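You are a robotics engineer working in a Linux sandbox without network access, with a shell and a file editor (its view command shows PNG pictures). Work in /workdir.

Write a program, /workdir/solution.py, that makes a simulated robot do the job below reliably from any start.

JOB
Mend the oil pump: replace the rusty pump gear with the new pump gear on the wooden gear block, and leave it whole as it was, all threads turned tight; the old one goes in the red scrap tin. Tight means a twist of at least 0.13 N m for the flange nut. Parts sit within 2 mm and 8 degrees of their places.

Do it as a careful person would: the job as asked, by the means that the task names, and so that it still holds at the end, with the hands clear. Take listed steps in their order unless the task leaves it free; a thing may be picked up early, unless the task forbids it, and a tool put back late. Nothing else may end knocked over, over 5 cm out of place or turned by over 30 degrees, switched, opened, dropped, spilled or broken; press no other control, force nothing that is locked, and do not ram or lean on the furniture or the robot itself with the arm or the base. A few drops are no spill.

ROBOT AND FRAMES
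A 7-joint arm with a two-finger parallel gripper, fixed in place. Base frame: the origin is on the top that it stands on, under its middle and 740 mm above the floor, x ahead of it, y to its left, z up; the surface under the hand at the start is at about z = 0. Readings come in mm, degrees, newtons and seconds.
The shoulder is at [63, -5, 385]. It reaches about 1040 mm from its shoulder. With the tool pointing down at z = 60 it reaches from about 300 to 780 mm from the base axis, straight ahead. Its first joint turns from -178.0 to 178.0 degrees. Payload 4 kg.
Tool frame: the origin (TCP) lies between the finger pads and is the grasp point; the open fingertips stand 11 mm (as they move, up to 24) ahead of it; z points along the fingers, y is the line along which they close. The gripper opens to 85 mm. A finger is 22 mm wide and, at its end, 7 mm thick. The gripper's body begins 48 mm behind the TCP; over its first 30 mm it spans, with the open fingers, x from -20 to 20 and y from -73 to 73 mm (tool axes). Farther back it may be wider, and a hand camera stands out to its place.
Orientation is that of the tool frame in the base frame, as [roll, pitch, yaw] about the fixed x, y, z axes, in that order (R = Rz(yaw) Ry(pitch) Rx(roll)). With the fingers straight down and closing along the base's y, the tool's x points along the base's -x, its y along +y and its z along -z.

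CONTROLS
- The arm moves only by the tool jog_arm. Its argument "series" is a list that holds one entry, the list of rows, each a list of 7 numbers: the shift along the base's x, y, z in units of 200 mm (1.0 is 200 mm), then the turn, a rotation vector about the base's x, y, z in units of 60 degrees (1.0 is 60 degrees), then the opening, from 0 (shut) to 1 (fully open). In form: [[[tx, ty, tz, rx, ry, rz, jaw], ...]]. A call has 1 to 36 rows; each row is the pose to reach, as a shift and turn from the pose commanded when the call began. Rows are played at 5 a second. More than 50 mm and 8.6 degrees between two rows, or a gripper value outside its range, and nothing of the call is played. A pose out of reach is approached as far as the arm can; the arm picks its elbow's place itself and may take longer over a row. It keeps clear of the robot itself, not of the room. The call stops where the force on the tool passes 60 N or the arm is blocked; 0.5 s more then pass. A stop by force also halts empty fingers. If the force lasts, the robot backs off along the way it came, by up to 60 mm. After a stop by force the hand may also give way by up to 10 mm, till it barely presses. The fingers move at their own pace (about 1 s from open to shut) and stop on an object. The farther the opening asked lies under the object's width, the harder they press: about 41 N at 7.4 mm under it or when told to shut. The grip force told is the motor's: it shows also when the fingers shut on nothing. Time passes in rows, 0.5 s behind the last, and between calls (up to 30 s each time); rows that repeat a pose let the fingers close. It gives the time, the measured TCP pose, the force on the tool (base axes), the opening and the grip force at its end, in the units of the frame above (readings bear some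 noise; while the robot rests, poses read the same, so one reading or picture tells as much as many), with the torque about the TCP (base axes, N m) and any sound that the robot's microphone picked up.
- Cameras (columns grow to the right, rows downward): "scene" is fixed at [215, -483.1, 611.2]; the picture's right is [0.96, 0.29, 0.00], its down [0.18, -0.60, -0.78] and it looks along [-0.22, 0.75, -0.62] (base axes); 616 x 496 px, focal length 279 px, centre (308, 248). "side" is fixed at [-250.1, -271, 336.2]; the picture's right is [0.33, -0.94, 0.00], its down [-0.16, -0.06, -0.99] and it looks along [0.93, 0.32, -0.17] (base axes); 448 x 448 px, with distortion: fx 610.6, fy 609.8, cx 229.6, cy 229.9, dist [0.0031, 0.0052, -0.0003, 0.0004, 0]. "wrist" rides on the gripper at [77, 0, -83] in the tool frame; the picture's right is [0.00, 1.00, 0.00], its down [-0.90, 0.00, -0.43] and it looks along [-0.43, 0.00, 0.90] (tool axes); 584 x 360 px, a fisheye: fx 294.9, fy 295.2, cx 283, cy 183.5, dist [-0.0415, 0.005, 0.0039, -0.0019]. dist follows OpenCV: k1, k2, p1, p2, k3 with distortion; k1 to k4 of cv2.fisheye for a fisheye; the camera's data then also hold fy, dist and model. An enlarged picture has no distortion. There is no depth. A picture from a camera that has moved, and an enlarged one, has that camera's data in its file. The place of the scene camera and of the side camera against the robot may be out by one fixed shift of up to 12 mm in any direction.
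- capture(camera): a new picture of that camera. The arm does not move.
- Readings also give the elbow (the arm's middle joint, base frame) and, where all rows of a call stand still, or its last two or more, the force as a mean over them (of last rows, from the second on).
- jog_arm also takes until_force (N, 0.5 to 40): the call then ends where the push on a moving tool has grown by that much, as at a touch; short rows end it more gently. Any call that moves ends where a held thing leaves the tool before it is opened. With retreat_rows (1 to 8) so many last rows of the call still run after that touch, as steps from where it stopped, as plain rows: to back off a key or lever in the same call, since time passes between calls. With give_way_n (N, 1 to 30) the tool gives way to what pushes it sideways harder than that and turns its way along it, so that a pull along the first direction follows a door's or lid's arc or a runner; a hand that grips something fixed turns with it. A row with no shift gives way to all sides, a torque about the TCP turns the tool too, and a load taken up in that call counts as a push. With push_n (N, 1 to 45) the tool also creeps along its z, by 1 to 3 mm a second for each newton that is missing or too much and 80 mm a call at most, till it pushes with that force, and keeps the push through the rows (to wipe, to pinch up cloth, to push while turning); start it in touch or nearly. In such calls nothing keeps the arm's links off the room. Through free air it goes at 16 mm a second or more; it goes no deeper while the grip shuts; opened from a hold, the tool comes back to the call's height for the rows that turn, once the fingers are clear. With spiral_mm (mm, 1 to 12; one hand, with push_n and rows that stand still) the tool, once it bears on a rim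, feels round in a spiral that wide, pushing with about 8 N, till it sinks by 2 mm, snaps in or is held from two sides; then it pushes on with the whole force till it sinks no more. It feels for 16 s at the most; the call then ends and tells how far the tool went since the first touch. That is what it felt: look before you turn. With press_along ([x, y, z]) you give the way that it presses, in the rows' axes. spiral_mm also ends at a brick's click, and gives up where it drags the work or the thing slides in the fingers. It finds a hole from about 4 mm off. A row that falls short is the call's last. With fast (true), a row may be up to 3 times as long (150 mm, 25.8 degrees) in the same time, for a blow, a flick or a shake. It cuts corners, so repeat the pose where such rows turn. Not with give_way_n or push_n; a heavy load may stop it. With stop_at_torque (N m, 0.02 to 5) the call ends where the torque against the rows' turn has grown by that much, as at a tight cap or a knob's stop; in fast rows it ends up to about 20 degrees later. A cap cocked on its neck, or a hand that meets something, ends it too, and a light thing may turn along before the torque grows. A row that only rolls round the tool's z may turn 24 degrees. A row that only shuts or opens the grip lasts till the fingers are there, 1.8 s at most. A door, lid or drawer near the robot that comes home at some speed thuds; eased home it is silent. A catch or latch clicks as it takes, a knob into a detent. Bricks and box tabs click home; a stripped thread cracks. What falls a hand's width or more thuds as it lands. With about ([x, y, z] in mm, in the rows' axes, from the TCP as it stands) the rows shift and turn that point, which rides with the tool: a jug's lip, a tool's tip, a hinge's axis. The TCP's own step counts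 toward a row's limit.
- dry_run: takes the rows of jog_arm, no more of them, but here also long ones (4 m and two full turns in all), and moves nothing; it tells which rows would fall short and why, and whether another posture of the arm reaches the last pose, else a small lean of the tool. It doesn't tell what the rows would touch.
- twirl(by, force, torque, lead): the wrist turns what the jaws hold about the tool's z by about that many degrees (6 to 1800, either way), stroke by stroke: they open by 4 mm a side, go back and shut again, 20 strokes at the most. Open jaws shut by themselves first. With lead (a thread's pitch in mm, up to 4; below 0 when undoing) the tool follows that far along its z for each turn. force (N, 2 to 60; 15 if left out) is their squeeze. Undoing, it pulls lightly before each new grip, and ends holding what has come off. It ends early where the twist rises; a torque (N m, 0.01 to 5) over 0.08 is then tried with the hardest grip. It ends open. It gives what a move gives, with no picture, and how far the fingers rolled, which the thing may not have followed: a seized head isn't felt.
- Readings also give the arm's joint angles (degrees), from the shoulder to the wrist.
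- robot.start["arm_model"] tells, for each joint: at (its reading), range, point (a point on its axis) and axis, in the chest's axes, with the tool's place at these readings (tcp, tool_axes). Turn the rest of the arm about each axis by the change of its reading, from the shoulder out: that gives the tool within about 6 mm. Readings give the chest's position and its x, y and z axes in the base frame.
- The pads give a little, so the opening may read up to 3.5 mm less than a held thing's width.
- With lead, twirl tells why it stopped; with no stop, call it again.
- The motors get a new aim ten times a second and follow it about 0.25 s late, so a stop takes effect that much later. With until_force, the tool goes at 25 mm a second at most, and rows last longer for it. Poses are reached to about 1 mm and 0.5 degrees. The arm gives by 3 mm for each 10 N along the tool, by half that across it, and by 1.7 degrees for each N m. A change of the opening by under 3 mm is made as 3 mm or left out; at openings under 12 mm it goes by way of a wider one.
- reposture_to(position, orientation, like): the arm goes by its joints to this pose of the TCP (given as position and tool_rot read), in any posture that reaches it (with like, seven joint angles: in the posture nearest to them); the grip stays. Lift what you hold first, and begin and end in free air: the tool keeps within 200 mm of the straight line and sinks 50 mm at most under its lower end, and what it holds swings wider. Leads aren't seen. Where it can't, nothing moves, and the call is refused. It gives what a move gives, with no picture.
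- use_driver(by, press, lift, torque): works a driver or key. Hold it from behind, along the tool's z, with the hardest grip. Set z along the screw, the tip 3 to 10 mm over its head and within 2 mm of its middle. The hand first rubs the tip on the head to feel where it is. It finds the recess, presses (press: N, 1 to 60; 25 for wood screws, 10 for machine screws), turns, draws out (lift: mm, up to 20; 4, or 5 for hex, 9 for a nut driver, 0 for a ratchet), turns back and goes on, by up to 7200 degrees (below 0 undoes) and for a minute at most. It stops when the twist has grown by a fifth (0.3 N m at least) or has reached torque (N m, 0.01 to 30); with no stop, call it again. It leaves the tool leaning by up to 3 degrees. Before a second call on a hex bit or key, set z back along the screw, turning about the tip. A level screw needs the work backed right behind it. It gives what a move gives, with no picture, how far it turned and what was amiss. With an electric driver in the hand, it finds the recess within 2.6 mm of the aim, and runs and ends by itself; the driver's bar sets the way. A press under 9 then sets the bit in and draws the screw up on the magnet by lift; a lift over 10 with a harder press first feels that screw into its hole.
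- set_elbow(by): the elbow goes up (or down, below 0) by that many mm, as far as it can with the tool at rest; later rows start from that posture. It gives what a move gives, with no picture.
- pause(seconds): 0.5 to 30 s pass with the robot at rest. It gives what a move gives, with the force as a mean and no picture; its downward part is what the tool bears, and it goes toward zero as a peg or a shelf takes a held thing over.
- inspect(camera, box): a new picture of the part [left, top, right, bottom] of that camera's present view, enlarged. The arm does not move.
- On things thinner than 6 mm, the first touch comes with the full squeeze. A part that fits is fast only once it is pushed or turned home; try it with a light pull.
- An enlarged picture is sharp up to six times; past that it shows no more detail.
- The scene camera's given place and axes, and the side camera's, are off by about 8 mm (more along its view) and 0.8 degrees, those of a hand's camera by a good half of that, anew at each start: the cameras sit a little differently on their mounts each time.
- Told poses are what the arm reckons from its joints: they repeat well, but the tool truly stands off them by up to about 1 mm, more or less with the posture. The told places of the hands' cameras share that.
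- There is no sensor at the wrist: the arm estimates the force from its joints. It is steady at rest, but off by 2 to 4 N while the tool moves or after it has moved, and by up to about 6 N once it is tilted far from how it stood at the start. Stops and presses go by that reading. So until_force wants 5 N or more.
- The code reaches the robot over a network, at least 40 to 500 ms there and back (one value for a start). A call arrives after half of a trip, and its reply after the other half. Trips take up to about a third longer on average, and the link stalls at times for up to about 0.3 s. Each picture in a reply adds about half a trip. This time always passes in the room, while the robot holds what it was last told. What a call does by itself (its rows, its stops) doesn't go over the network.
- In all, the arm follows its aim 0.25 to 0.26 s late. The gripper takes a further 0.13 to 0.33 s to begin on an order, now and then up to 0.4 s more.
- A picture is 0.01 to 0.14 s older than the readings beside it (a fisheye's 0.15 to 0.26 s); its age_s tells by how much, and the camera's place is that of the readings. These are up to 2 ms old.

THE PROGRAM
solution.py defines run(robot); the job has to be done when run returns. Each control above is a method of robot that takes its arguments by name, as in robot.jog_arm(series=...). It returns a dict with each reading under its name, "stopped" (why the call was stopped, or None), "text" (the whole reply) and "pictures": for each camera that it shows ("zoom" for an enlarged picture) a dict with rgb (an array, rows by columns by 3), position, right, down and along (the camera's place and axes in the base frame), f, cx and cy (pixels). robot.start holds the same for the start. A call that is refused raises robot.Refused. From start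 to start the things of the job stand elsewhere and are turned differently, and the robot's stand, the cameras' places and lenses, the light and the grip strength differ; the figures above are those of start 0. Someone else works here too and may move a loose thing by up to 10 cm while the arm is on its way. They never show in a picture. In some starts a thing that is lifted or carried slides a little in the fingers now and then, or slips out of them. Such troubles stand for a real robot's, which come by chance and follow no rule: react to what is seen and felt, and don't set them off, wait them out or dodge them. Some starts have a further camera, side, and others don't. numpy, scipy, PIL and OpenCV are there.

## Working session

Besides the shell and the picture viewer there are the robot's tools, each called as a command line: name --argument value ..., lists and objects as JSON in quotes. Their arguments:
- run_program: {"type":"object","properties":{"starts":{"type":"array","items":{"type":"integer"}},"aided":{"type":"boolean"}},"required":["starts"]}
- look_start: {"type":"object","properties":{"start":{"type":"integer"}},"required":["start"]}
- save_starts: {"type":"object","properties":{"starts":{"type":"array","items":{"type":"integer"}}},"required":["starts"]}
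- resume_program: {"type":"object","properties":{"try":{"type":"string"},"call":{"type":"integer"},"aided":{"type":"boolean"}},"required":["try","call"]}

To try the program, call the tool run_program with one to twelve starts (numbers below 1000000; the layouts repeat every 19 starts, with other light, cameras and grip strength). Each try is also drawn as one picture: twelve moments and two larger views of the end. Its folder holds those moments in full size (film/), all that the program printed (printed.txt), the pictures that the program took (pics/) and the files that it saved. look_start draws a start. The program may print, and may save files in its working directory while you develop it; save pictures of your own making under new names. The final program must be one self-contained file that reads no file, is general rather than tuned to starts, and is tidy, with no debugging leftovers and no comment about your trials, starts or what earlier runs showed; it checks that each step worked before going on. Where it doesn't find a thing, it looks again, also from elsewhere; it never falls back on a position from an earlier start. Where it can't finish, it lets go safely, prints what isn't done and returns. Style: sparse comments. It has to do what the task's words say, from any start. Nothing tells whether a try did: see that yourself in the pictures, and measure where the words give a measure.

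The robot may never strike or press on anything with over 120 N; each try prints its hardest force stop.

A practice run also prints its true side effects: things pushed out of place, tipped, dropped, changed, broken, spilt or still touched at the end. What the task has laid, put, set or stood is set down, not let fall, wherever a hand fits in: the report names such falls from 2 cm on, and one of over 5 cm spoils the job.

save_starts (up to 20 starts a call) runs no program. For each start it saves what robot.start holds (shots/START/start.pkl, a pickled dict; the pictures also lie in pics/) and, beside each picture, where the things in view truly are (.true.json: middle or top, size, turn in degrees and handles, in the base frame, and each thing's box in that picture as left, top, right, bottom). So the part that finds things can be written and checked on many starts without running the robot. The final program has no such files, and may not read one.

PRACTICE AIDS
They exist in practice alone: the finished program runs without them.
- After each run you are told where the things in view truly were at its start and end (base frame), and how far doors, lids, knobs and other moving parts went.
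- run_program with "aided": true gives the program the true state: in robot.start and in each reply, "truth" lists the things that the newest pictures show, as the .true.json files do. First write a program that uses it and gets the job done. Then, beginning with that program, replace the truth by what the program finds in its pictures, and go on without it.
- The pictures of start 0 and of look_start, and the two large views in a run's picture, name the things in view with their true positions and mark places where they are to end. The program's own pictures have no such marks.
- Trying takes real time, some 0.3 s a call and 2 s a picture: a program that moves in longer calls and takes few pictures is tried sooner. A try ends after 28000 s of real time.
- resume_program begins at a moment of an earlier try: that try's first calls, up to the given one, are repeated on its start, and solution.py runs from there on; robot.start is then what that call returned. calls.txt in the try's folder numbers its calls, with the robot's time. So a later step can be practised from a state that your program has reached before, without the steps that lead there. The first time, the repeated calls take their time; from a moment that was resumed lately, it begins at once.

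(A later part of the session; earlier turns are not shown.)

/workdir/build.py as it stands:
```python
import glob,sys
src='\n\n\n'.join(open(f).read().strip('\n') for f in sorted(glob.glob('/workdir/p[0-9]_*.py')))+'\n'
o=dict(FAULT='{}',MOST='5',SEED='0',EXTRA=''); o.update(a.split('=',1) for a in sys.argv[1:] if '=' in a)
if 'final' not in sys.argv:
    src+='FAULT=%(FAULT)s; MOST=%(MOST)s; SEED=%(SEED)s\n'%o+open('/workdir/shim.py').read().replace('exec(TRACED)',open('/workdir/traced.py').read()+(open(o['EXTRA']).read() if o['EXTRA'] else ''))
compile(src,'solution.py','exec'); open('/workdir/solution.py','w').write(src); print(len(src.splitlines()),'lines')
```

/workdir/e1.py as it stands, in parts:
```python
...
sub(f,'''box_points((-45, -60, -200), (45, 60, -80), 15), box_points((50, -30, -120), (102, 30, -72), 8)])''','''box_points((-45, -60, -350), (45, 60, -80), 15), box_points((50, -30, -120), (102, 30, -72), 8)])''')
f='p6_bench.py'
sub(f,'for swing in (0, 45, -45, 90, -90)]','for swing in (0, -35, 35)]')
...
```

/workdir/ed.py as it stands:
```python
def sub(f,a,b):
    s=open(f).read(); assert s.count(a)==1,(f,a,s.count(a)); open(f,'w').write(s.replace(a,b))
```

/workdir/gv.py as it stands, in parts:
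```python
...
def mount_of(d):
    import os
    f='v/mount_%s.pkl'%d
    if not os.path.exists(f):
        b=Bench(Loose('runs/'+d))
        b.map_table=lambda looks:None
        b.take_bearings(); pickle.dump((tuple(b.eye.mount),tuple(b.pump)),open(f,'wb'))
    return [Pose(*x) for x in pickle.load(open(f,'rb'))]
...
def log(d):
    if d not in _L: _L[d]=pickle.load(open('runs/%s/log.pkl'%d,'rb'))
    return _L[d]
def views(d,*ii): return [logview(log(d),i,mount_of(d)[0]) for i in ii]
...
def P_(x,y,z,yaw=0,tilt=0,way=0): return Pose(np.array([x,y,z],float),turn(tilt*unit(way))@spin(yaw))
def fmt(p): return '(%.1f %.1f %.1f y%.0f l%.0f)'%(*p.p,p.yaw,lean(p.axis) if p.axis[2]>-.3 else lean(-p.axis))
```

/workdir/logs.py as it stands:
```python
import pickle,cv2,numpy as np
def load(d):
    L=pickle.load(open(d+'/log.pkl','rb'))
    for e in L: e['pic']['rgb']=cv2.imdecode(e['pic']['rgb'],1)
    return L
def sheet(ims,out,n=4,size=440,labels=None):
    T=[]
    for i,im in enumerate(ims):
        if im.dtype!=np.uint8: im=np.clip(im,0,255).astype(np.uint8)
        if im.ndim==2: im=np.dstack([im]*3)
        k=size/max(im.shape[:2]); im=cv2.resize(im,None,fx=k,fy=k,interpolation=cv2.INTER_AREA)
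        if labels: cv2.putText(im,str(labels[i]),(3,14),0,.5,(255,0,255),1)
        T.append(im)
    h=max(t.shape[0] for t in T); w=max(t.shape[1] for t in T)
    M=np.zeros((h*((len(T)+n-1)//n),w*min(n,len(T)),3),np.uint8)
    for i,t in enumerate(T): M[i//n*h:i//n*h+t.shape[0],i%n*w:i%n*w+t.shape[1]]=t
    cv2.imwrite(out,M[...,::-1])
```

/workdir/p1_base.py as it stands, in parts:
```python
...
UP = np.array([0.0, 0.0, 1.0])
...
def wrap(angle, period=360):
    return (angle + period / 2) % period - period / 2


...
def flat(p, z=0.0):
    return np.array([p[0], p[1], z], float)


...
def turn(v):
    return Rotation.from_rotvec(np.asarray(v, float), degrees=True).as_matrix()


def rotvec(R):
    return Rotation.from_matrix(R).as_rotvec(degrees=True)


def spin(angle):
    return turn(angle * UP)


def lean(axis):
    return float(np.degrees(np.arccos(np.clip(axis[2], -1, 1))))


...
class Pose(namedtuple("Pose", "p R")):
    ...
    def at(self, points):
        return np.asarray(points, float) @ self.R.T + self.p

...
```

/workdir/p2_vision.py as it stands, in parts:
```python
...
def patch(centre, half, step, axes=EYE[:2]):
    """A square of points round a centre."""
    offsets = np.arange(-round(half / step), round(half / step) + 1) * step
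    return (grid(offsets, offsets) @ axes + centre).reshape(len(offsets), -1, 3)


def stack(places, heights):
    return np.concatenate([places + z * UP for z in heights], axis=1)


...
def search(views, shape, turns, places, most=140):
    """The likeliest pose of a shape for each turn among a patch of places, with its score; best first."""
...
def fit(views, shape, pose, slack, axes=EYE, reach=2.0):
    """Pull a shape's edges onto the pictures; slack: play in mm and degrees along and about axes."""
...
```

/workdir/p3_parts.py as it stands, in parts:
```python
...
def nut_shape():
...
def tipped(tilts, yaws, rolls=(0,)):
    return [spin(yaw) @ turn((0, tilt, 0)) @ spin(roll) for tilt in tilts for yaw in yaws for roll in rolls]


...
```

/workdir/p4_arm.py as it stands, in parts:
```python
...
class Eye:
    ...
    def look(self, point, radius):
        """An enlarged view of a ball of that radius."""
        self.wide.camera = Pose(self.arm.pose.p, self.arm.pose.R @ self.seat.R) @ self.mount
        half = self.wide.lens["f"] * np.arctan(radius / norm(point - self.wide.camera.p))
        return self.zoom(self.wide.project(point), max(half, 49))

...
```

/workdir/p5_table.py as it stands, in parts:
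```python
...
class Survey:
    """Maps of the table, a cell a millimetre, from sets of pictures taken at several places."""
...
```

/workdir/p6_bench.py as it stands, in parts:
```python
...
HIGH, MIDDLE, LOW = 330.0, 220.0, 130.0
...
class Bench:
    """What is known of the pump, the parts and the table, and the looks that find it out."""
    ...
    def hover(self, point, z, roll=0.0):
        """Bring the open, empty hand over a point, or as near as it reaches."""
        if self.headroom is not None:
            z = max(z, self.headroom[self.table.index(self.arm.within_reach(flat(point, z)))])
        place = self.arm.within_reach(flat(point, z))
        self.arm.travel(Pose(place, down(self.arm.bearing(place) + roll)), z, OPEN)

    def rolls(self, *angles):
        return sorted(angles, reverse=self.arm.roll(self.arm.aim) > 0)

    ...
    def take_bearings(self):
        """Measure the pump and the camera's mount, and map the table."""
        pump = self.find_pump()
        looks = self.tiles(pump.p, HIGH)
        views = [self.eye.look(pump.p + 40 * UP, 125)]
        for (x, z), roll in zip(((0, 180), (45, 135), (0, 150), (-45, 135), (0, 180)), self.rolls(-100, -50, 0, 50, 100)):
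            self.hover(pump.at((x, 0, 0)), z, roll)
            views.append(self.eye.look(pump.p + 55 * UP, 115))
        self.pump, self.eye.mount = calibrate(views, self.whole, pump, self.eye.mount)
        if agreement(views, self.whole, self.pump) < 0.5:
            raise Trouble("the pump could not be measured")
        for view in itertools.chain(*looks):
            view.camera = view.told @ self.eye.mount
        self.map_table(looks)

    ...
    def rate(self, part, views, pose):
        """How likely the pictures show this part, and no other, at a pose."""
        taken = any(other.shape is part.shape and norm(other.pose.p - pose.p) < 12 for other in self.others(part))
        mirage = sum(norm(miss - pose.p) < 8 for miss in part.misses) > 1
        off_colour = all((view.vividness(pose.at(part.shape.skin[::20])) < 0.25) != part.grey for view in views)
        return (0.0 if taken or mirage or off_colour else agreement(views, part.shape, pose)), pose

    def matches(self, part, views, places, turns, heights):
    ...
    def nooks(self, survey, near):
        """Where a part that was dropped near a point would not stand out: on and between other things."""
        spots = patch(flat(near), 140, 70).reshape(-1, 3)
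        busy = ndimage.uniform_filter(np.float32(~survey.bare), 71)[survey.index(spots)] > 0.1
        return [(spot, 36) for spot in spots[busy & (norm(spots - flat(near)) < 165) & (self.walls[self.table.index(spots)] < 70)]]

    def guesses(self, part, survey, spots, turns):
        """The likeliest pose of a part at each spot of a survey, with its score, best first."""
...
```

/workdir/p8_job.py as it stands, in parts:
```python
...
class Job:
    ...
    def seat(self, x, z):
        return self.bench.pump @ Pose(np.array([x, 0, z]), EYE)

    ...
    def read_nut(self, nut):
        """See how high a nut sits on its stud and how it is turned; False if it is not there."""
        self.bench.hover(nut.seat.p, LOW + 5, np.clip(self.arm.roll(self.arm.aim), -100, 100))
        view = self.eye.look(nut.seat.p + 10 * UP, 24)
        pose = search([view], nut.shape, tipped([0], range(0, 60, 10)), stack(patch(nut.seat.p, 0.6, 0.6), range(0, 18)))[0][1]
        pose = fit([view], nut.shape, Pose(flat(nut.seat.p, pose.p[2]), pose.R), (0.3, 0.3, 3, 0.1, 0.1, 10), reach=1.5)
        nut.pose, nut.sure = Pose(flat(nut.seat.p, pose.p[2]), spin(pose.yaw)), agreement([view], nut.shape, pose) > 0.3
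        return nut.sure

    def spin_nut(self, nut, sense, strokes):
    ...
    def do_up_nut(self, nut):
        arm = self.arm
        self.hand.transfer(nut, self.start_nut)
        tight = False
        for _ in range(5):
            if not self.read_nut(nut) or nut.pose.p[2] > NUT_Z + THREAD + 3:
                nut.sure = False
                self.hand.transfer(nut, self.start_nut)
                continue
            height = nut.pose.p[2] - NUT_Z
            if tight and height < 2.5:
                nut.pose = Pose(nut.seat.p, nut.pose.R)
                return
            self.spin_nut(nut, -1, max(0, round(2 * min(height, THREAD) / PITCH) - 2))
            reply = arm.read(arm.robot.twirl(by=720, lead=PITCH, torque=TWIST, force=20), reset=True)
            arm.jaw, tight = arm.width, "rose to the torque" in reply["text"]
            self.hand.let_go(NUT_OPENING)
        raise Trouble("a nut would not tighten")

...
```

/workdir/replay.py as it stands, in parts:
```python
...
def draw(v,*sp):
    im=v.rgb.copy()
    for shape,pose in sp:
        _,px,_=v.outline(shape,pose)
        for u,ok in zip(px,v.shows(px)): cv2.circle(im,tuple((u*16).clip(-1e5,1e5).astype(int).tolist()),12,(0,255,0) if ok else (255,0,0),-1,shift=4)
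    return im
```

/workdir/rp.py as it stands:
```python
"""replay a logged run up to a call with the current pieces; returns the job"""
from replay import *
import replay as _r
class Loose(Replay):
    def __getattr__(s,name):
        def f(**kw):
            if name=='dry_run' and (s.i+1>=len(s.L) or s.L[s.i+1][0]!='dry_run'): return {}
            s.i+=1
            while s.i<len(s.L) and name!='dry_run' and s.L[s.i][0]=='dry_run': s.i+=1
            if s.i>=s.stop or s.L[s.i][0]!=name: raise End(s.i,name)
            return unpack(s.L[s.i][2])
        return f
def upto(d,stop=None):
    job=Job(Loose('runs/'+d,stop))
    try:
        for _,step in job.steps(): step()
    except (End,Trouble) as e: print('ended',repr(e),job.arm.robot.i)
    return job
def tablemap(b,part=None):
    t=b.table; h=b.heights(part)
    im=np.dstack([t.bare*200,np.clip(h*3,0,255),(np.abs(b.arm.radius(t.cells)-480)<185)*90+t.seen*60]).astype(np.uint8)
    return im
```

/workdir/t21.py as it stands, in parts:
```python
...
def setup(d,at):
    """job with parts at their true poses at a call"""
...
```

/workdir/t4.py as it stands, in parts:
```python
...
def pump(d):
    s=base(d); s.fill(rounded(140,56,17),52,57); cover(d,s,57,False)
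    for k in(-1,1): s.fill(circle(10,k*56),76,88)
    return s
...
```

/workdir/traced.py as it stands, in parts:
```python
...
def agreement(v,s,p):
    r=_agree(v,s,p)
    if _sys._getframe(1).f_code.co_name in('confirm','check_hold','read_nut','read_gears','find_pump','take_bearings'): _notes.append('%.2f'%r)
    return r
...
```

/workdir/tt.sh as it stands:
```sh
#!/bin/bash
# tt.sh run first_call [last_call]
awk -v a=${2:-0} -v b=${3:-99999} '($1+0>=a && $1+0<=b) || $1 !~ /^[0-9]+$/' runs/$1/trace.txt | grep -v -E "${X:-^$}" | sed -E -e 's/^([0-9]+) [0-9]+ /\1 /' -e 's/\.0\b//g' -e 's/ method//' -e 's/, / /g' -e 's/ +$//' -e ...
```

run_program --starts '[41,53]' --aided true

```text
start 41: the program ran to its end; ended at 856 s after 402 calls; force stops 0; side effects: none; picture: runs/021_start41/film.png
truly, at the start (base frame, mm): pump gear middle [224.0, 397.0, 20.0], turned -38.0 degrees; brass wear plate middle [92.0, 361.0, 55.0], turned 45.0 degrees; pump cover middle [92.0, 361.0, 69.0], turned 45.0 degrees; flange nut middle [52.0, 321.0, 82.0], turned 45.0 degrees; flange nut middle [131.0, 400.0, 82.0], turned 45.0 degrees; scrap top [158.0, 538.0, 4.0], turned 46.0 degrees; wooden gear block middle [285.0, 449.0, 13.0], turned 39.0 degrees; distance sleeve middle [332.0, 530.0, 15.0], turned 155.0 degrees; black lock washer middle [272.0, 590.0, 19.0], turned -172.0 degrees; red scrap tin middle [158.0, 538.0, 18.0], turned 46.0 degrees; yellow-ringed gear middle [392.0, 591.0, 18.0], turned 144.0 degrees; needle bearing middle [332.0, 651.0, 22.0], turned 56.0 degrees
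truly, at the end (base frame, mm): pump gear middle [104.0, 373.0, 42.0], turned -80.0 degrees; brass wear plate middle [91.0, 360.0, 55.0], turned 45.0 degrees; pump cover middle [92.0, 361.0, 69.0], turned 45.0 degrees; flange nut middle [52.0, 321.0, 82.0], turned -167.0 degrees; flange nut middle [131.0, 400.0, 82.0], turned -172.0 degrees; rusty pump gear middle [157.0, 538.0, 32.0], turned 59.0 degrees; scrap top [158.0, 538.0, 4.0], turned 46.0 degrees; ribbed wooden rest middle [-81.0, 237.0, 8.0], turned 45.0 degrees; red scrap tin middle [158.0, 538.0, 18.0], turned 46.0 degrees; oil pump leaflet middle [-83.0, 598.0, 133.0], turned 49.0 degrees; wooden gear block middle [285.0, 449.0, 13.0], turned 39.0 degrees; black lock washer middle [272.0, 590.0, 19.0], turned -172.0 degrees; distance sleeve middle [332.0, 530.0, 15.0], turned 155.0 degrees
The pump is mended.

start 53: the program ran to its end; ended at 197 s after 98 calls; force stops 0; side effects: none; picture: runs/021_start53/film.png
truly, at the start (base frame, mm): pump gear middle [122.0, 363.0, 22.0], turned -128.0 degrees; brass wear plate middle [240.0, 530.0, 55.0], turned -90.0 degrees; pump cover middle [240.0, 530.0, 69.0], turned -90.0 degrees; flange nut middle [240.0, 586.0, 82.0], turned -90.0 degrees; flange nut middle [240.0, 474.0, 82.0], turned -90.0 degrees; scrap top [322.0, 364.0, 4.0], turned -84.0 degrees; red scrap tin middle [322.0, 364.0, 18.0], turned -84.0 degrees; red-ringed gear middle [360.0, 155.0, 22.0], turned -68.0 degrees; black lock washer middle [275.0, 240.0, 19.0], turned 53.0 degrees; needle bearing middle [275.0, 155.0, 22.0], turned -79.0 degrees; left gear board middle [275.0, 155.0, 9.0], turned -90.0 degrees; mainshaft nut middle [360.0, 70.0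, 16.0], turned -90.0 degrees; wooden gear block middle [216.0, 375.0, 13.0], turned -97.0 degrees; oil pump leaflet middle [549.0, 609.0, 133.0], turned -96.0 degrees; distance sleeve middle [190.0, 240.0, 15.0], turned 20.0 degrees; grooved shift sleeve middle [275.0, 70.0, 21.0], turned -35.0 degrees
truly, at the end (base frame, mm): pump gear middle [122.0, 363.0, 22.0], turned -128.0 degrees; brass wear plate middle [240.0, 530.0, 55.0], turned -90.0 degrees; pump cover middle [240.0, 530.0, 69.0], turned -90.0 degrees; flange nut middle [131.0, 550.0, 6.0], turned 89.0 degrees; flange nut middle [240.0, 474.0, 82.0], turned -90.0 degrees; scrap top [322.0, 364.0, 4.0], turned -84.0 degrees; wooden gear block middle [216.0, 375.0, 13.0], turned -97.0 degrees; red scrap tin middle [322.0, 364.0, 18.0], turned -84.0 degrees; black lock washer middle [275.0, 240.0, 19.0], turned 53.0 degrees; distance sleeve middle [190.0, 240.0, 15.0], turned 20.0 degrees; ribbed wooden rest middle [275.0, 740.0, 8.0], turned -90.0 degrees; oil pump leaflet middle [549.0, 609.0, 133.0], turned -96.0 degrees; needle bearing middle [275.0, 155.0, 22.0], turned -79.0 degrees; yellow-ringed gear middle [190.0, 155.0, 18.0], turned 9.0 degrees; left gear board middle [275.0, 155.0, 9.0], turned -90.0 degrees; red-ringed gear middle [360.0, 155.0, 22.0], turned -68.0 degrees
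Stopped: a nut was not seen on its stud. Not done: taking off the second nut, taking off the cover, taking off the wear plate, scrapping the rusty gear, fitting the new gear, fitting the wear plate, fitting the cover, tightening the first nut, tightening the second nut.
```

```bash
cd /workdir; ./tt.sh 021_start53; python ll.py 2>&1 | head -3; cat ll.py pic.py
```

```text
3 find_pump  -> P(241.6 524.4 0 y89.9 l0) cpu6
18 tiles [241.6 524.4 0] 330.00
29 calibrate  -> [P(240 529.6 -0 y88.9 l0) P(4.1 -34.3 -119.9 y0.6 l1)]
44 tiles [-19 504.6 0] 330.00
46 see_tin True P(323 363.6 0 y96 l0)
46 map_table 6 40960
46 guesses 5 60 0.20 P(119.8 361.1 23.5 y8.8 l51) 0.16 P(-89.4 177.4 17.7 y-43.4 l48) 0.14 P(342.5 660.3 30.8 y147.2 l81) 0.20
46 undo_nut flange nut
48  read_nut True P(241.1 585.6 75.7 y30.1 l0) true(240 586 82 y-90 l0) 0.63
89  transfer flange nut
93  ! touch  [129.9 549.6 29.1] w16.8
95  set_down P(130 549.6 0 y30.1 l0) -> True
95 undo_nut flange nut
97  read_nut False P(238.9 473.6 77.2 y21.8 l0) true(240 474 82 y-90 l0) true(131 550 6 y89 l0) 0.27
97 undo_nut raised Trouble('a nut was not seen on its stud')
Traceback (most recent call last):
  File "/workdir/ll.py", line 9, in <module>
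    if __name__=='__main__': show(sys.argv[1],int(sys.argv[2]),int(sys.argv[3]))
import pickle,sys,numpy as np
def show(d,a,b):
    L=pickle.load(open(d+'/log.pkl','rb'))
    for i in range(a,min(b+1,len(L))):
        n,kw,r,st=L[i]
        s=kw.get('series'); k={x:y for x,y in kw.items() if x!='series'}
        print(i,n,'/'.join(st[-3:]),('n=%d last=%s'%(len(s[0]),np.round(np.array(s[0][-1])*[200,200,200,60,60,60,85],1).tolist()) if s else ''),k or '',*[r[x] for x in ('position','tool_rot','width','wrist_force') if x in r],(r.get('stopped') or '')[:90], [round(a) for a in r.get('joint angles',[])] if '-j' in sys.argv else '')
        if '-t' in sys.argv: print('    ',r['text'][:600])
if __name__=='__main__': show(sys.argv[1],int(sys.argv[2]),int(sys.argv[3]))
"""pic.py run:call ... -> v/a.png"""
import sys,pickle,cv2
from logs import sheet
ims=[];C={}
for a in sys.argv[1:]:
    d,i=a.split(':'); L=C.setdefault(d,None) or pickle.load(open('runs/%s/log.pkl'%d,'rb')); C[d]=L
    i=int(i)
    while not L[i][2].get('pictures'): i-=1
    ims.append(cv2.imdecode(list(L[i][2]['pictures'].values())[0]['rgb'],1))
n=min(len(ims),4); sheet(ims,'v/a.png',n,400 if n>2 else 520)
```

```bash
cd /workdir; python pic.py 021_start53:48 021_start53:97; cat replay.py | head -60
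```

```text
"""offline: feed a logged run's replies to the program"""
import glob,pickle,sys,cv2,numpy as np
from logs import sheet
np.set_printoptions(suppress=True,precision=2,linewidth=200)
for f in sorted(glob.glob('/workdir/p[0-9]_*.py')): exec(compile(open(f).read(),f,'exec'))
def unpack(r):
    r=dict(r)
    if r.get('pictures'): r['pictures']={k:dict(v,rgb=cv2.imdecode(v['rgb'],1)) for k,v in r['pictures'].items()}
    return r
class End(BaseException): pass
class Replay:
    Refused=KeyError
    def __init__(s,d,stop=None): s.L=pickle.load(open(d+'/log.pkl','rb')); s.start=unpack(s.L[0][2]); s.i=0; s.stop=stop or len(s.L)
    def __getattr__(s,name):
        def f(**kw):
            s.i+=1
            if s.i>=s.stop or s.L[s.i][0]!=name: raise End(s.i,name)
            return unpack(s.L[s.i][2])
        return f
def logview(L,i,mount):
    r=unpack(L[i][2]); j=max(k for k in range(i+1) if 'tool_rot' in L[k][2]); a=L[j][2]
    return View(list(r['pictures'].values())[0],mount,Pose(np.array(a['position']),Rotation.from_euler('xyz',a['tool_rot'],degrees=True).as_matrix()),a['width'])
def truth(L,i,name):
    for k in range(i,-1,-1):
        c=[t for t in L[k][2].get('truth') or [] if name in t['name']]
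        if c: return c
def draw(v,*sp):
    im=v.rgb.copy()
    for shape,pose in sp:
        _,px,_=v.outline(shape,pose)
        for u,ok in zip(px,v.shows(px)): cv2.circle(im,tuple((u*16).clip(-1e5,1e5).astype(int).tolist()),12,(0,255,0) if ok else (255,0,0),-1,shift=4)
    return im
```

View /workdir/v/a.png

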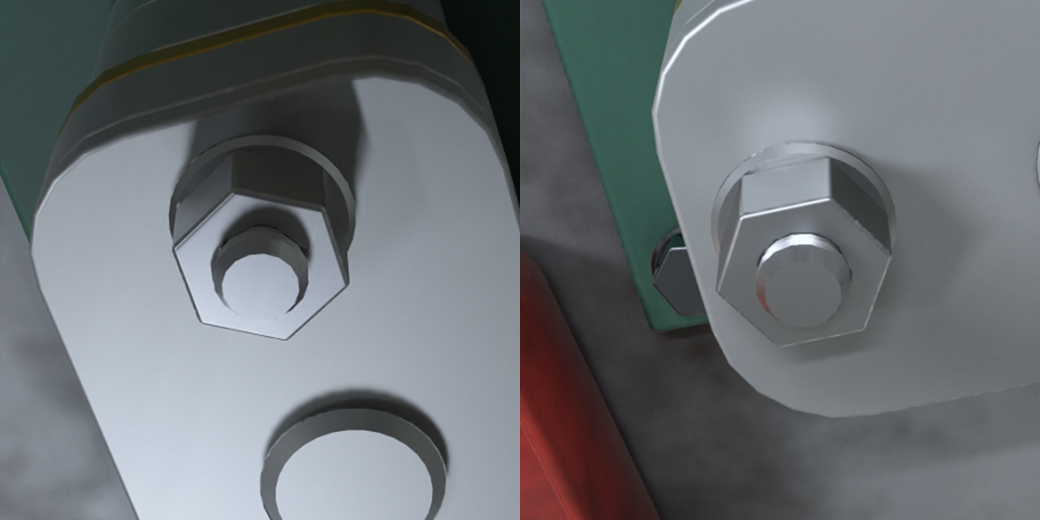

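```bash
cd /workdir; cat > t25.py <<'EOF'
from gv import *
d=sys.argv[1]
keep={}
_c=calibrate
def cal(views,shape,pose,mount):
    keep.update(views=views,shape=shape,pose=pose,mount=mount); return _c(views,shape,pose,mount)
import replay
replay.calibrate=cal
b=Bench(Loose('runs/'+d)); b.map_table=lambda l:None; b.take_bearings()
print(fmt(b.pump),b.pump.yaw,b.eye.mount.p,rotvec(b.eye.mount.R))
for v in keep['views']:
    p=fit([v],b.whole,b.pump,(3,3,.1,.1,.1,3)); print(fmt(p),'%.2f'%p.yaw,'%.2f %.2f'%(agreement([v],b.whole,b.pump),agreement([v],b.whole,p)))
sheet([draw(v,(b.whole,b.pump)) for v in keep['views']],'v/a.png',3,520)
EOF
python t25.py 021_start53; grep -h calibrate runs/0{16,17,18,19,20,21}*/trace.txt | cut -c1-100; for d in runs/0{16,17,18,19,20,21}*; do python - $d <<'EOF'
import pickle,sys
L=pickle.load(open(sys.argv[1]+'/log.pkl','rb'))
print(sys.argv[1],[(t['centre'],t['yaw']) for e in L[:30] for t in e[2].get('truth') or [] if t['name']=='pump cover'][:1])
EOF
done
```

```text
(240.0 529.6 -0.0 y89 l0) 88.88052690884574 [   4.08  -34.27 -119.91] [-0.27 -0.96  0.64]
(240.3 529.6 -0.1 y89 l0) 88.88 0.81 0.81
(240.5 529.4 -0.0 y89 l0) 89.11 0.72 0.74
(239.9 529.4 0.0 y89 l0) 88.71 0.77 0.77
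(240.0 529.7 -0.1 y89 l0) 88.75 0.78 0.80
(239.9 529.7 -0.2 y89 l0) 88.98 0.60 0.58
(240.6 529.6 0.2 y89 l0) 88.60 0.69 0.72
29 38 calibrate  -> [P(474.0 134.8 0.0 y44.8 l0) P(2.7 -35.2 -109.5 y-0.1 l0)] 
29 31 calibrate  -> [P(239.8 630.0 -0.0 y90.2 l0) P(2.0 -31.9 -114.1 y-0.3 l1)] 
29 33 calibrate  -> [P(239.7 530.3 -0.0 y90.0 l0) P(-2.4 -36.5 -119.4 y0.3 l0)] 
29 31 calibrate  -> [P(615.1 275.7 -0.0 y44.8 l0) P(-4.6 -34.2 -116.2 y0.3 l1)] 
29 27 calibrate  -> [P(91.5 361.0 0.0 y45.2 l0) P(0.6 -35.8 -100.4 y0.0 l0)] 
29 35 calibrate  -> [P(240.0 530.0 0.0 y89.8 l0) P(0.4 -35.0 -106.4 y0.3 l0)] 
29 38 calibrate  -> [P(474.0 134.9 0.0 y45.3 l0) P(1.6 -35.9 -109.5 y-0.5 l1)] 
29 36 calibrate  -> [P(544.7 204.8 0.0 y44.9 l0) P(0.4 -33.0 -106.5 y-0.1 l0)] 
29 40 calibrate  -> [P(91.2 361.1 -0.0 y45.0 l0) P(3.7 -34.7 -112.3 y-0.4 l0)] 
29 33 calibrate  -> [P(270.0 189.8 -0.0 y-0.1 l0) P(3.7 -36.2 -107.6 y0.5 l0)] 
29 30 calibrate  -> [P(320.0 239.9 0.0 y-0.2 l0) P(-3.6 -37.1 -106.2 y-0.1 l0)] 
29 36 calibrate  -> [P(544.6 204.9 -0.0 y45.0 l0) P(0.3 -33.7 -106.6 y-0.2 l0)] 
29 34 calibrate  -> [P(544.5 205.3 0.0 y44.5 l0) P(3.1 -33.9 -101.8 y0.3 l1)] 
29 37 calibrate  -> [P(239.6 630.0 0.0 y90.1 l0) P(-2.6 -33.4 -107.1 y0.2 l0)] 
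29 35 calibrate  -> [P(320.2 239.6 0.0 y0.2 l0) P(2.0 -36.4 -103.3 y-0.2 l0)] 
29 33 calibrate  -> [P(630.0 -239.9 0.0 y-0.4 l0) P(-3.8 -39.3 -107.7 y0.7 l0)] 
29 29 calibrate  -> [P(239.3 629.7 0.0 y89.6 l0) P(-2.6 -33.3 -103.8 y0.5 l0)] 
29 39 calibrate  -> [P(630.5 -240.0 0.0 y0.2 l0) P(-3.8 -38.7 -113.1 y-0.6 l0)] 
29 33 calibrate  -> [P(239.8 530.4 0.0 y89.8 l0) P(-2.2 -36.6 -119.3 y0.5 l0)] 
29 30 calibrate  -> [P(615.2 275.9 0.0 y44.5 l0) P(0.7 -35.8 -96.9 y0.1 l1)] 
29 34 calibrate  -> [P(270.2 239.6 -0.0 y-0.4 l0) P(1.7 -32.4 -115.0 y-0.0 l1)] 
29 38 calibrate  -> [P(270.0 189.5 -0.0 y-0.1 l0) P(2.9 -31.7 -110.4 y0.2 l0)] 
29 30 calibrate  -> [P(615.3 275.4 -0.0 y45.0 l0) P(-3.8 -34.4 -116.3 y0.2 l1)] 
29 28 calibrate  -> [P(91.6 361.0 0.0 y45.0 l0) P(1.4 -35.8 -100.5 y0.2 l0)] 
29 30 calibrate  -> [P(91.7 361.0 -0.0 y45.0 l0) P(-3.0 -29.1 -109.3 y-0.4 l1)] 
29 32 calibrate  -> [P(240.0 529.6 -0.0 y88.9 l0) P(4.1 -34.3 -119.9 y0.6 l1)] 
runs/016_start0 [([474.0, 134.0, 69.0], -135.0)]
runs/016_start1 [([240.0, 630.0, 69.0], -90.0)]
runs/016_start15 [([240.0, 530.0, 69.0], -90.0)]
runs/016_start2 [([615.0, 276.0, 69.0], -135.0)]
runs/016_start3 [([92.0, 361.0, 69.0], 45.0)]
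runs/016_start4 [([240.0, 530.0, 69.0], -90.0)]
runs/017_start0 [([474.0, 134.0, 69.0], -135.0)]
runs/017_start5 [([545.0, 205.0, 69.0], -135.0)]
runs/018_start10 [([92.0, 361.0, 69.0], 45.0)]
runs/018_start11 [([270.0, 190.0, 69.0], 0.0)]
runs/018_start12 [([320.0, 240.0, 69.0], 0.0)]
runs/018_start5 [([545.0, 205.0, 69.0], -135.0)]
runs/018_start6 [([544.0, 205.0, 69.0], -135.0)]
runs/018_start7 [([240.0, 630.0, 69.0], -90.0)]
runs/018_start8 [([320.0, 240.0, 69.0], 0.0)]
runs/018_start9 [([630.0, -240.0, 69.0], -180.0)]
runs/020_start13 [([240.0, 630.0, 69.0], -90.0)]
runs/020_start14 [([630.0, -240.0, 69.0], -180.0)]
runs/020_start15 [([240.0, 530.0, 69.0], -90.0)]
runs/020_start16 [([615.0, 276.0, 69.0], -135.0)]
runs/020_start17 [([270.0, 240.0, 69.0], 0.0)]
runs/020_start18 [([270.0, 190.0, 69.0], 0.0)]
runs/020_start2 [([615.0, 276.0, 69.0], -135.0)]
runs/020_start3 [([92.0, 361.0, 69.0], 45.0)]
runs/021_start41 [([92.0, 361.0, 69.0], 45.0)]
runs/021_start53 [([240.0, 530.0, 69.0], -90.0)]grep: runs/019*/trace.txt: No such file or directory
Traceback (most recent call last):
  File "<stdin>", line 2, in <module>
FileNotFoundError: [Errno 2] No such file or directory: 'runs/019_start5/log.pkl'
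```

View /workdir/v/a.png

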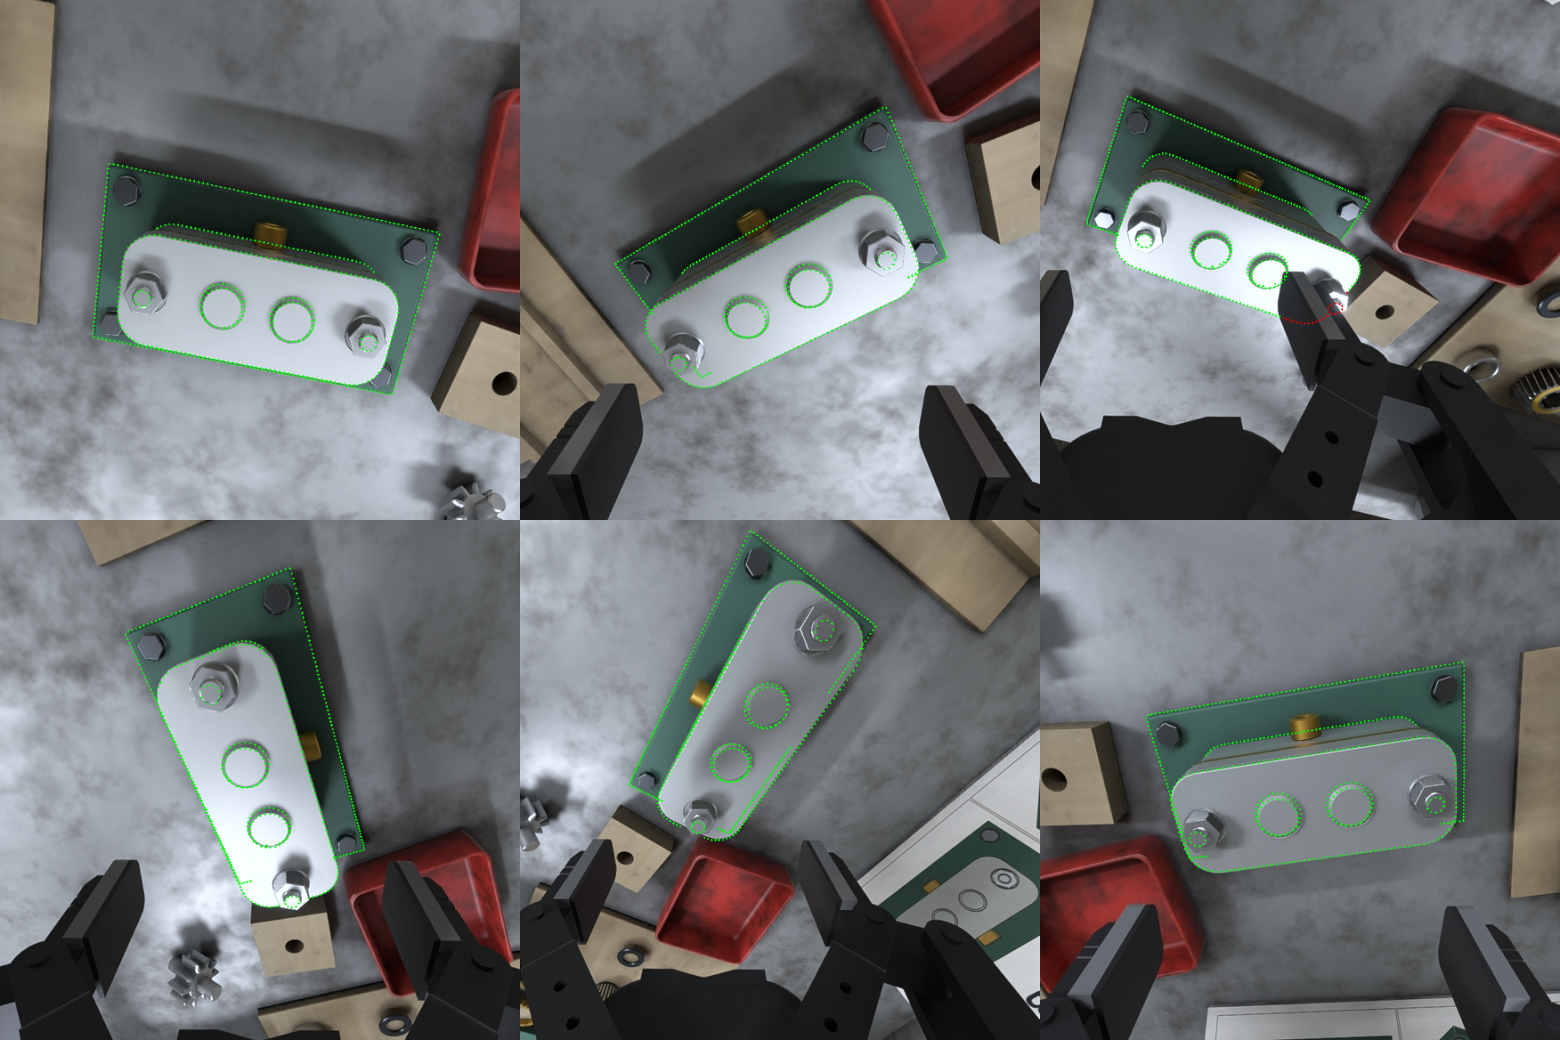

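```bash
cd /workdir; cat ed.py; python - <<'EOF'
from ed import sub
sub('p6_bench.py','''        for (x, z), roll in zip(((0, 180), (45, 135), (0, 150), (-45, 135), (0, 180)), self.rolls(-100, -50, 0, 50, 100)):
            self.hover(pump.at((x, 0, 0)), z, roll)
''','''        # Opposite rolls tell the camera's offset, shifts at one roll tell its turn.
        for (x, z), roll in zip(((65, 140), (-65, 140), (0, 180), (-65, 140), (65, 140)), self.rolls(-90, -90, 0, 90, 90)):
            self.hover(pump.at((x, 0, 0)), z, roll)
''')
sub('p6_bench.py','''        return (0.0 if taken or mirage or off_colour else agreement(views, part.shape, pose)), pose
''','''        odds = 0.9 if lean(pose.axis) > 150 and not part.ends_alike else 1.0
        return (0.0 if taken or mirage or off_colour else odds * agreement(views, part.shape, pose)), pose
''')
sub('p8_job.py','''        self.bench.hover(nut.seat.p, LOW + 5, np.clip(self.arm.roll(self.arm.aim), -100, 100))
        view = self.eye.look(nut.seat.p + 10 * UP, 24)
        pose = search([view], nut.shape, tipped([0], range(0, 60, 10)), stack(patch(nut.seat.p, 0.6, 0.6), range(0, 18)))[0][1]
        pose = fit([view], nut.shape, Pose(flat(nut.seat.p, pose.p[2]), pose.R), (0.3, 0.3, 3, 0.1, 0.1, 10), reach=1.5)
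        nut.pose, nut.sure = Pose(flat(nut.seat.p, pose.p[2]), spin(pose.yaw)), agreement([view], nut.shape, pose) > 0.3
        return nut.sure
''','''        roll = np.clip(self.arm.roll(self.arm.aim), -100, 100)
        for roll in (roll, wrap(roll + 80, 240), wrap(roll + 160, 240)):
            self.bench.hover(nut.seat.p, LOW + 5, roll)
            view = self.eye.look(nut.seat.p + 10 * UP, 24)
            places = stack(patch(nut.seat.p, 0.6, 0.6), range(0, 18))
            pose = search([view], nut.shape, tipped([0], range(0, 60, 10)), places)[0][1]
            pose = fit([view], nut.shape, Pose(flat(nut.seat.p, pose.p[2]), pose.R), (0.3, 0.3, 3, 0.1, 0.1, 10), reach=1.5)
            nut.pose, nut.sure = Pose(flat(nut.seat.p, pose.p[2]), spin(pose.yaw)), agreement([view], nut.shape, pose) > 0.3
            if nut.sure:
                break
        return nut.sure
''')
EOF
cat > t26.py <<'EOF'
from gv import *
nut=nut_shape()
for d,i,x in (('021_start53',48,56),('021_start53',97,-56)):
    v,=views(d,i); seat=mount_of(d)[1]@P_(x,0,76)
    for half in (0.6,1.8):
        s,p=search([v],nut,tipped([0],range(0,60,10)),stack(patch(seat.p,half,0.6),range(0,18)))[0]
        for sl in (0.05,0.3,1):
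            q=fit([v],nut,Pose(flat(seat.p,p.p[2]),p.R),(sl,sl,3,.1,.1,10),reach=1.5); r=fit([v],nut,p,(sl,sl,3,.1,.1,10),reach=1.5)
            print(i,half,sl,'%.2f'%s,fmt(p),fmt(q),'%.2f'%agreement([v],nut,q),fmt(r),'%.2f'%agreement([v],nut,r))
EOF
python t26.py; grep -h read_nut runs/0{16,17,18,20,21}*/trace.txt | awk '{print $4,$7,$NF}' | sort | awk '{printf "%s:%s:%s ", substr($1,1,1),$2,$3}' | fold -w 200
```

```text
def sub(f,a,b):
    s=open(f).read(); assert s.count(a)==1,(f,a,s.count(a)); open(f,'w').write(s.replace(a,b))
48 0.6 0.05 0.62 (241.1 586.2 77.0 y30 l0) (241.1 585.6 75.7 y31 l0) 0.62 (241.1 586.2 76.6 y30 l0) 0.64
48 0.6 0.3 0.62 (241.1 586.2 77.0 y30 l0) (240.9 585.7 75.7 y30 l0) 0.63 (241.1 586.2 76.7 y30 l0) 0.64
48 0.6 1 0.62 (241.1 586.2 77.0 y30 l0) (241.0 586.1 76.5 y30 l0) 0.64 (241.1 586.3 76.9 y30 l0) 0.64
48 1.8 0.05 0.62 (241.1 586.2 77.0 y30 l0) (241.1 585.6 75.7 y31 l0) 0.62 (241.1 586.2 76.6 y30 l0) 0.64
48 1.8 0.3 0.62 (241.1 586.2 77.0 y30 l0) (240.9 585.7 75.7 y30 l0) 0.63 (241.1 586.2 76.7 y30 l0) 0.64
48 1.8 1 0.62 (241.1 586.2 77.0 y30 l0) (241.0 586.1 76.5 y30 l0) 0.64 (241.1 586.3 76.9 y30 l0) 0.64
97 0.6 0.05 0.32 (239.5 474.2 76.0 y20 l0) (238.9 473.6 77.4 y17 l0) 0.20 (239.5 474.2 76.6 y22 l0) 0.29
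97 0.6 0.3 0.32 (239.5 474.2 76.0 y20 l0) (239.1 474.2 77.2 y22 l0) 0.27 (239.7 474.9 76.5 y27 l0) 0.52
97 0.6 1 0.32 (239.5 474.2 76.0 y20 l0) (239.1 475.2 77.5 y28 l0) 0.55 (239.3 475.1 77.2 y28 l0) 0.55
97 1.8 0.05 0.53 (238.9 475.4 78.0 y30 l0) (238.9 473.6 78.0 y31 l0) 0.17 (238.9 475.4 77.9 y29 l0) 0.56
97 1.8 0.3 0.53 (238.9 475.4 78.0 y30 l0) (239.2 474.6 77.2 y25 l0) 0.36 (238.9 475.3 78.0 y29 l0) 0.55
97 1.8 1 0.53 (238.9 475.4 78.0 y30 l0) (239.0 475.2 77.8 y28 l0) 0.55 (238.8 475.3 78.2 y28 l0) 0.55
F:77.2:0.27 T:74.8:0.59 T:74.9:0.54 T:75.0:0.63 T:75.1:0.56 T:75.1:0.61 T:75.5:0.62 T:75.6:0.54 T:75.6:0.64 T:75.6:0.65 T:75.7:0.58 T:75.7:0.62 T:75.7:0.63 T:75.7:0.64 T:75.9:0.54 T:75.9:0.60 T:75.9:0
.63 T:76.0:0.57 T:76.0:0.62 T:76.1:0.49 T:76.1:0.55 T:76.1:0.60 T:76.1:0.62 T:76.1:0.63 T:76.1:0.63 T:76.1:0.65 T:76.1:0.65 T:76.2:0.53 T:76.2:0.54 T:76.2:0.61 T:76.3:0.55 T:76.3:0.56 T:76.3:0.57 T:76
.3:0.58 T:76.3:0.60 T:76.3:0.63 T:76.3:0.64 T:76.4:0.54 T:76.4:0.55 T:76.4:0.56 T:76.4:0.57 T:76.4:0.57 T:76.4:0.60 T:76.4:0.61 T:76.4:0.62 T:76.4:0.63 T:76.4:0.64 T:76.4:0.65 T:76.5:0.56 T:76.5:0.56 
T:76.5:0.60 T:76.5:0.61 T:76.5:0.64 T:76.5:0.64 T:76.5:0.65 T:76.6:0.55 T:76.6:0.55 T:76.6:0.56 T:76.6:0.63 T:76.7:0.63 T:76.8:0.54 T:76.8:0.61 T:76.8:0.62 T:76.8:0.65 T:76.9:0.54 T:76.9:0.62 T:77.0:0
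.52 T:77.0:0.64 T:77.1:0.55 T:77.1:0.58 T:77.1:0.62 T:77.1:0.63 T:77.1:0.63 T:77.1:0.66 T:77.2:0.53 T:77.2:0.56 T:77.2:0.61 T:77.5:0.54 T:77.5:0.64 T:77.5:0.64 T:77.5:0.65 T:77.6:0.62 T:77.7:0.56 T:77
.9:0.66 T:78.2:0.64 T:79.2:0.66 T:80.2:0.68 T:80.8:0.68 T:84.1:0.68 T:84.1:0.71 T:84.2:0.71 T:84.4:0.59 T:84.5:0.67 T:84.5:0.68 T:84.6:0.73 T:84.7:0.69 T:84.8:0.60 T:84.8:0.68 T:84.8:0.72 T:84.8:0.74 
T:84.9:0.71 T:84.9:0.73 T:84.9:0.73 T:85.0:0.72 T:85.1:0.74 T:85.1:0.74 T:85.2:0.58 T:85.3:0.64 T:85.3:0.70 T:85.3:0.72 T:85.3:0.72 T:85.3:0.72 T:85.3:0.73 T:85.4:0.68 T:85.4:0.71 T:85.4:0.73 T:85.6:0
.60 T:85.6:0.62 
```

```bash
cd /workdir; python - <<'EOF'
from ed import sub
sub('p8_job.py','''            places = stack(patch(nut.seat.p, 0.6, 0.6), range(0, 18))
            pose = search([view], nut.shape, tipped([0], range(0, 60, 10)), places)[0][1]
            pose = fit([view], nut.shape, Pose(flat(nut.seat.p, pose.p[2]), pose.R), (0.3, 0.3, 3, 0.1, 0.1, 10), reach=1.5)
''','''            places = stack(patch(nut.seat.p, 1.2, 0.6), range(0, 18))
            pose = search([view], nut.shape, tipped([0], range(0, 60, 10)), places)[0][1]
            fits = [fit([view], nut.shape, start, (0.3, 0.3, 3, 0.1, 0.1, 10), reach=1.5)
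                    for start in (Pose(flat(nut.seat.p, pose.p[2]), pose.R), pose)]
            pose = fits[agreement([view], nut.shape, fits[0]) < 0.8 * agreement([view], nut.shape, fits[1])]
''')
sub('p8_job.py','if tight and height < 2.5:','if tight and height < 3.5:')
EOF
sed -i 's/pose = fits\[agreement(\[view\], nut.shape, fits\[0\]) < 0.8 \* agreement(\[view\], nut.shape, fits\[1\])\]/pose = max(zip((1, 0.8), fits), key=lambda item: item[0] * agreement([view], nut.shape, item[1]))[1]/' p8_job.py; grep -n -A16 'def read_nut' p8_job.py; X='check_hold|touch' ./tt.sh 020_start15 195 260 | head -30
```

```text
29:    def read_nut(self, nut):
30-        """See how high a nut sits on its stud and how it is turned; False if it is not there."""
31-        roll = np.clip(self.arm.roll(self.arm.aim), -100, 100)
32-        for roll in (roll, wrap(roll + 80, 240), wrap(roll + 160, 240)):
33-            self.bench.hover(nut.seat.p, LOW + 5, roll)
34-            view = self.eye.look(nut.seat.p + 10 * UP, 24)
35-            places = stack(patch(nut.seat.p, 1.2, 0.6), range(0, 18))
36-            pose = search([view], nut.shape, tipped([0], range(0, 60, 10)), places)[0][1]
37-            fits = [fit([view], nut.shape, start, (0.3, 0.3, 3, 0.1, 0.1, 10), reach=1.5)
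38-                    for start in (Pose(flat(nut.seat.p, pose.p[2]), pose.R), pose)]
39-            pose = max(zip((1, 0.8), fits), key=lambda item: item[0] * agreement([view], nut.shape, item[1]))[1]
40-            nut.pose, nut.sure = Pose(flat(nut.seat.p, pose.p[2]), spin(pose.yaw)), agreement([view], nut.shape, pose) > 0.3
41-            if nut.sure:
42-                break
43-        return nut.sure
44-
45-    def spin_nut(self, nut, sense, strokes):
195  hunt rusty gear [162.5 421.1 28]
199  examine P(162.5 421.1 28 y-16.5 l0) False P(162.5 421.1 28 y-16.5 l0) true(243 407 20 y-113 l90) 0.00
214  tiles [162.5 421.1 28] 220.00
214  guesses 5 60 0.00 P(226.9 634.4 25.1 y130.6 l56) 0.00 P(259.2 315.1 39.7 y-66.2 l52) 0.00 P(41.2 605.2 34.5 y-168.7 l55) 0.00
214  guesses 5 60 0.25 P(244.4 425.8 5.4 y-166.3 l95) 0.18 P(289.3 413.5 45.5 y-128.3 l103) 0.15 P(221.9 451.9 50.7 y179.6 l91) 0.25
214  guesses 5 414 0.00 P(226.8 633.8 26.1 y0.3 l56) 0.00 P(260.1 311.3 34.6 y7.2 l52) 0.00 P(34.1 596.5 24.8 y42 l56) 0.00
214  guesses 5 414 0.20 P(211 447.8 17.4 y2.1 l77) 0.17 P(240.5 426.4 17.6 y-0.8 l92) 0.16 P(289.9 415 51.1 y-1.6 l98) 0.20
229  tiles [239.8 530.4 0] 330.00
229  guesses 5 60 0.00 P(70.4 285.9 19.2 y-93 l48) 0.00 P(217.5 319.7 35 y-87.2 l52) 0.00 P(119.3 305 22.3 y-70.4 l57) 0.00
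229  guesses 5 60 0.20 P(283.2 395.1 27.6 y122.8 l96) 0.00 P(299.6 460.4 6.3 y85.1 l88) 0.00 P(224 462.5 78.2 y15.1 l3) 0.20
229  guesses 5 414 0.00 P(69.7 284.5 17.4 y11.7 l48) 0.00 P(235 319.2 34.6 y-2.9 l53) 0.00 P(122.5 309.1 30 y1.3 l52) 0.00
229  guesses 5 414 0.21 P(283.1 397.6 28.3 y-141.2 l96) 0.00 P(298.8 463.3 17 y164.8 l93) 0.00 P(226.6 483.2 96.9 y9.1 l67) 0.21
244  tiles [7.5 477.1 0] 330.00
244  guesses 5 60 0.18 P(346.3 483.6 12 y35.2 l48) 0.18 P(343.2 485 15.4 y-0.2 l47) 0.10 P(268.3 318.9 47.9 y-58.2 l59) 0.18
244  guesses 5 60 0.30 P(352.2 403.6 37.1 y38.9 l45) 0.16 P(217.7 453.4 52.1 y166.8 l92) 0.12 P(192.8 531.3 51.8 y176.6 l89) 0.30
248  examine P(352.2 403.6 37.1 y38.9 l45) False P(162.5 421.1 28 y-16.5 l0)  0.19
248  guesses 5 414 0.19 P(363.1 472.4 10.2 y2.9 l80) 0.19 P(362 472.5 11.2 y2.9 l80) 0.00 P(258 310.4 34.1 y7 l61) 0.19
248  guesses 5 414 0.31 P(353.9 403.8 35.5 y-1.9 l45) 0.21 P(207.9 447.5 18.2 y0.6 l77) 0.21 P(240.1 426.2 14.2 y0.5 l76) 0.31
252  examine P(353.9 403.8 35.5 y-1.9 l45) False P(162.5 421.1 28 y-16.5 l0)  0.19
```

```bash
cd /workdir; python - <<'EOF'
from ed import sub
sub('p8_job.py','''            fits = [fit([view], nut.shape, start, (0.3, 0.3, 3, 0.1, 0.1, 10), reach=1.5)
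                    for start in (Pose(flat(nut.seat.p, pose.p[2]), pose.R), pose)]
            pose = max(zip((1, 0.8), fits), key=lambda item: item[0] * agreement([view], nut.shape, item[1]))[1]
            nut.pose, nut.sure = Pose(flat(nut.seat.p, pose.p[2]), spin(pose.yaw)), agreement([view], nut.shape, pose) > 0.3
''','''            pose = fit([view], nut.shape, pose, (1, 1, 1, 0.1, 0.1, 10), reach=1.5)
            # The height is where the line of sight passes the stud.
            ray = pose.p - view.camera.p
            z = pose.p[2] + ray[2] * (flat(nut.seat.p - pose.p) @ ray) / (flat(ray) @ ray)
            nut.pose, nut.sure = Pose(flat(nut.seat.p, z), spin(pose.yaw)), agreement([view], nut.shape, pose) > 0.35
''')
EOF
cat > t27.py <<'EOF'
from t21 import *
d='020_start15'; job,T=setup(d,214); b=job.bench; L=log(d); part=job.rusty; part.pose=P_(162.5,421.1,28)
ii=[i for i in range(199,215) if L[i][2].get('pictures')][-12:]; V=views(d,*ii)
sv=Survey([V[0:4],V[4:8],V[8:12]],part.pose.p,230)
for spots in (b.nooks(sv,part.pose.p),):
    t=time.time(); print(len(spots),[(round(s,2),fmt(p)) for s,p in b.guesses(part,sv,spots,part.rests)[:4]],time.time()-t)
EOF
timeout 500 python t27.py
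```

```text
18 [(np.float64(0.51), '(243.2 408.1 21.6 y-111 l91)'), (np.float64(0.2), '(290.0 414.5 46.4 y-156 l97)'), (np.float64(0.16), '(344.0 319.9 38.4 y-53 l54)'), (np.float64(0.07), '(190.9 590.0 25.4 y109 l57)')] 25.835788249969482
```

```bash
cd /workdir; python build.py 'FAULT={"Nut":0.2,"Lid":0.2,"Gear":0.2}' MOST=2 SEED=1; mkdir -p bak/05; cp p[0-9]_*.py bak/05
```

```text
1753 lines
```

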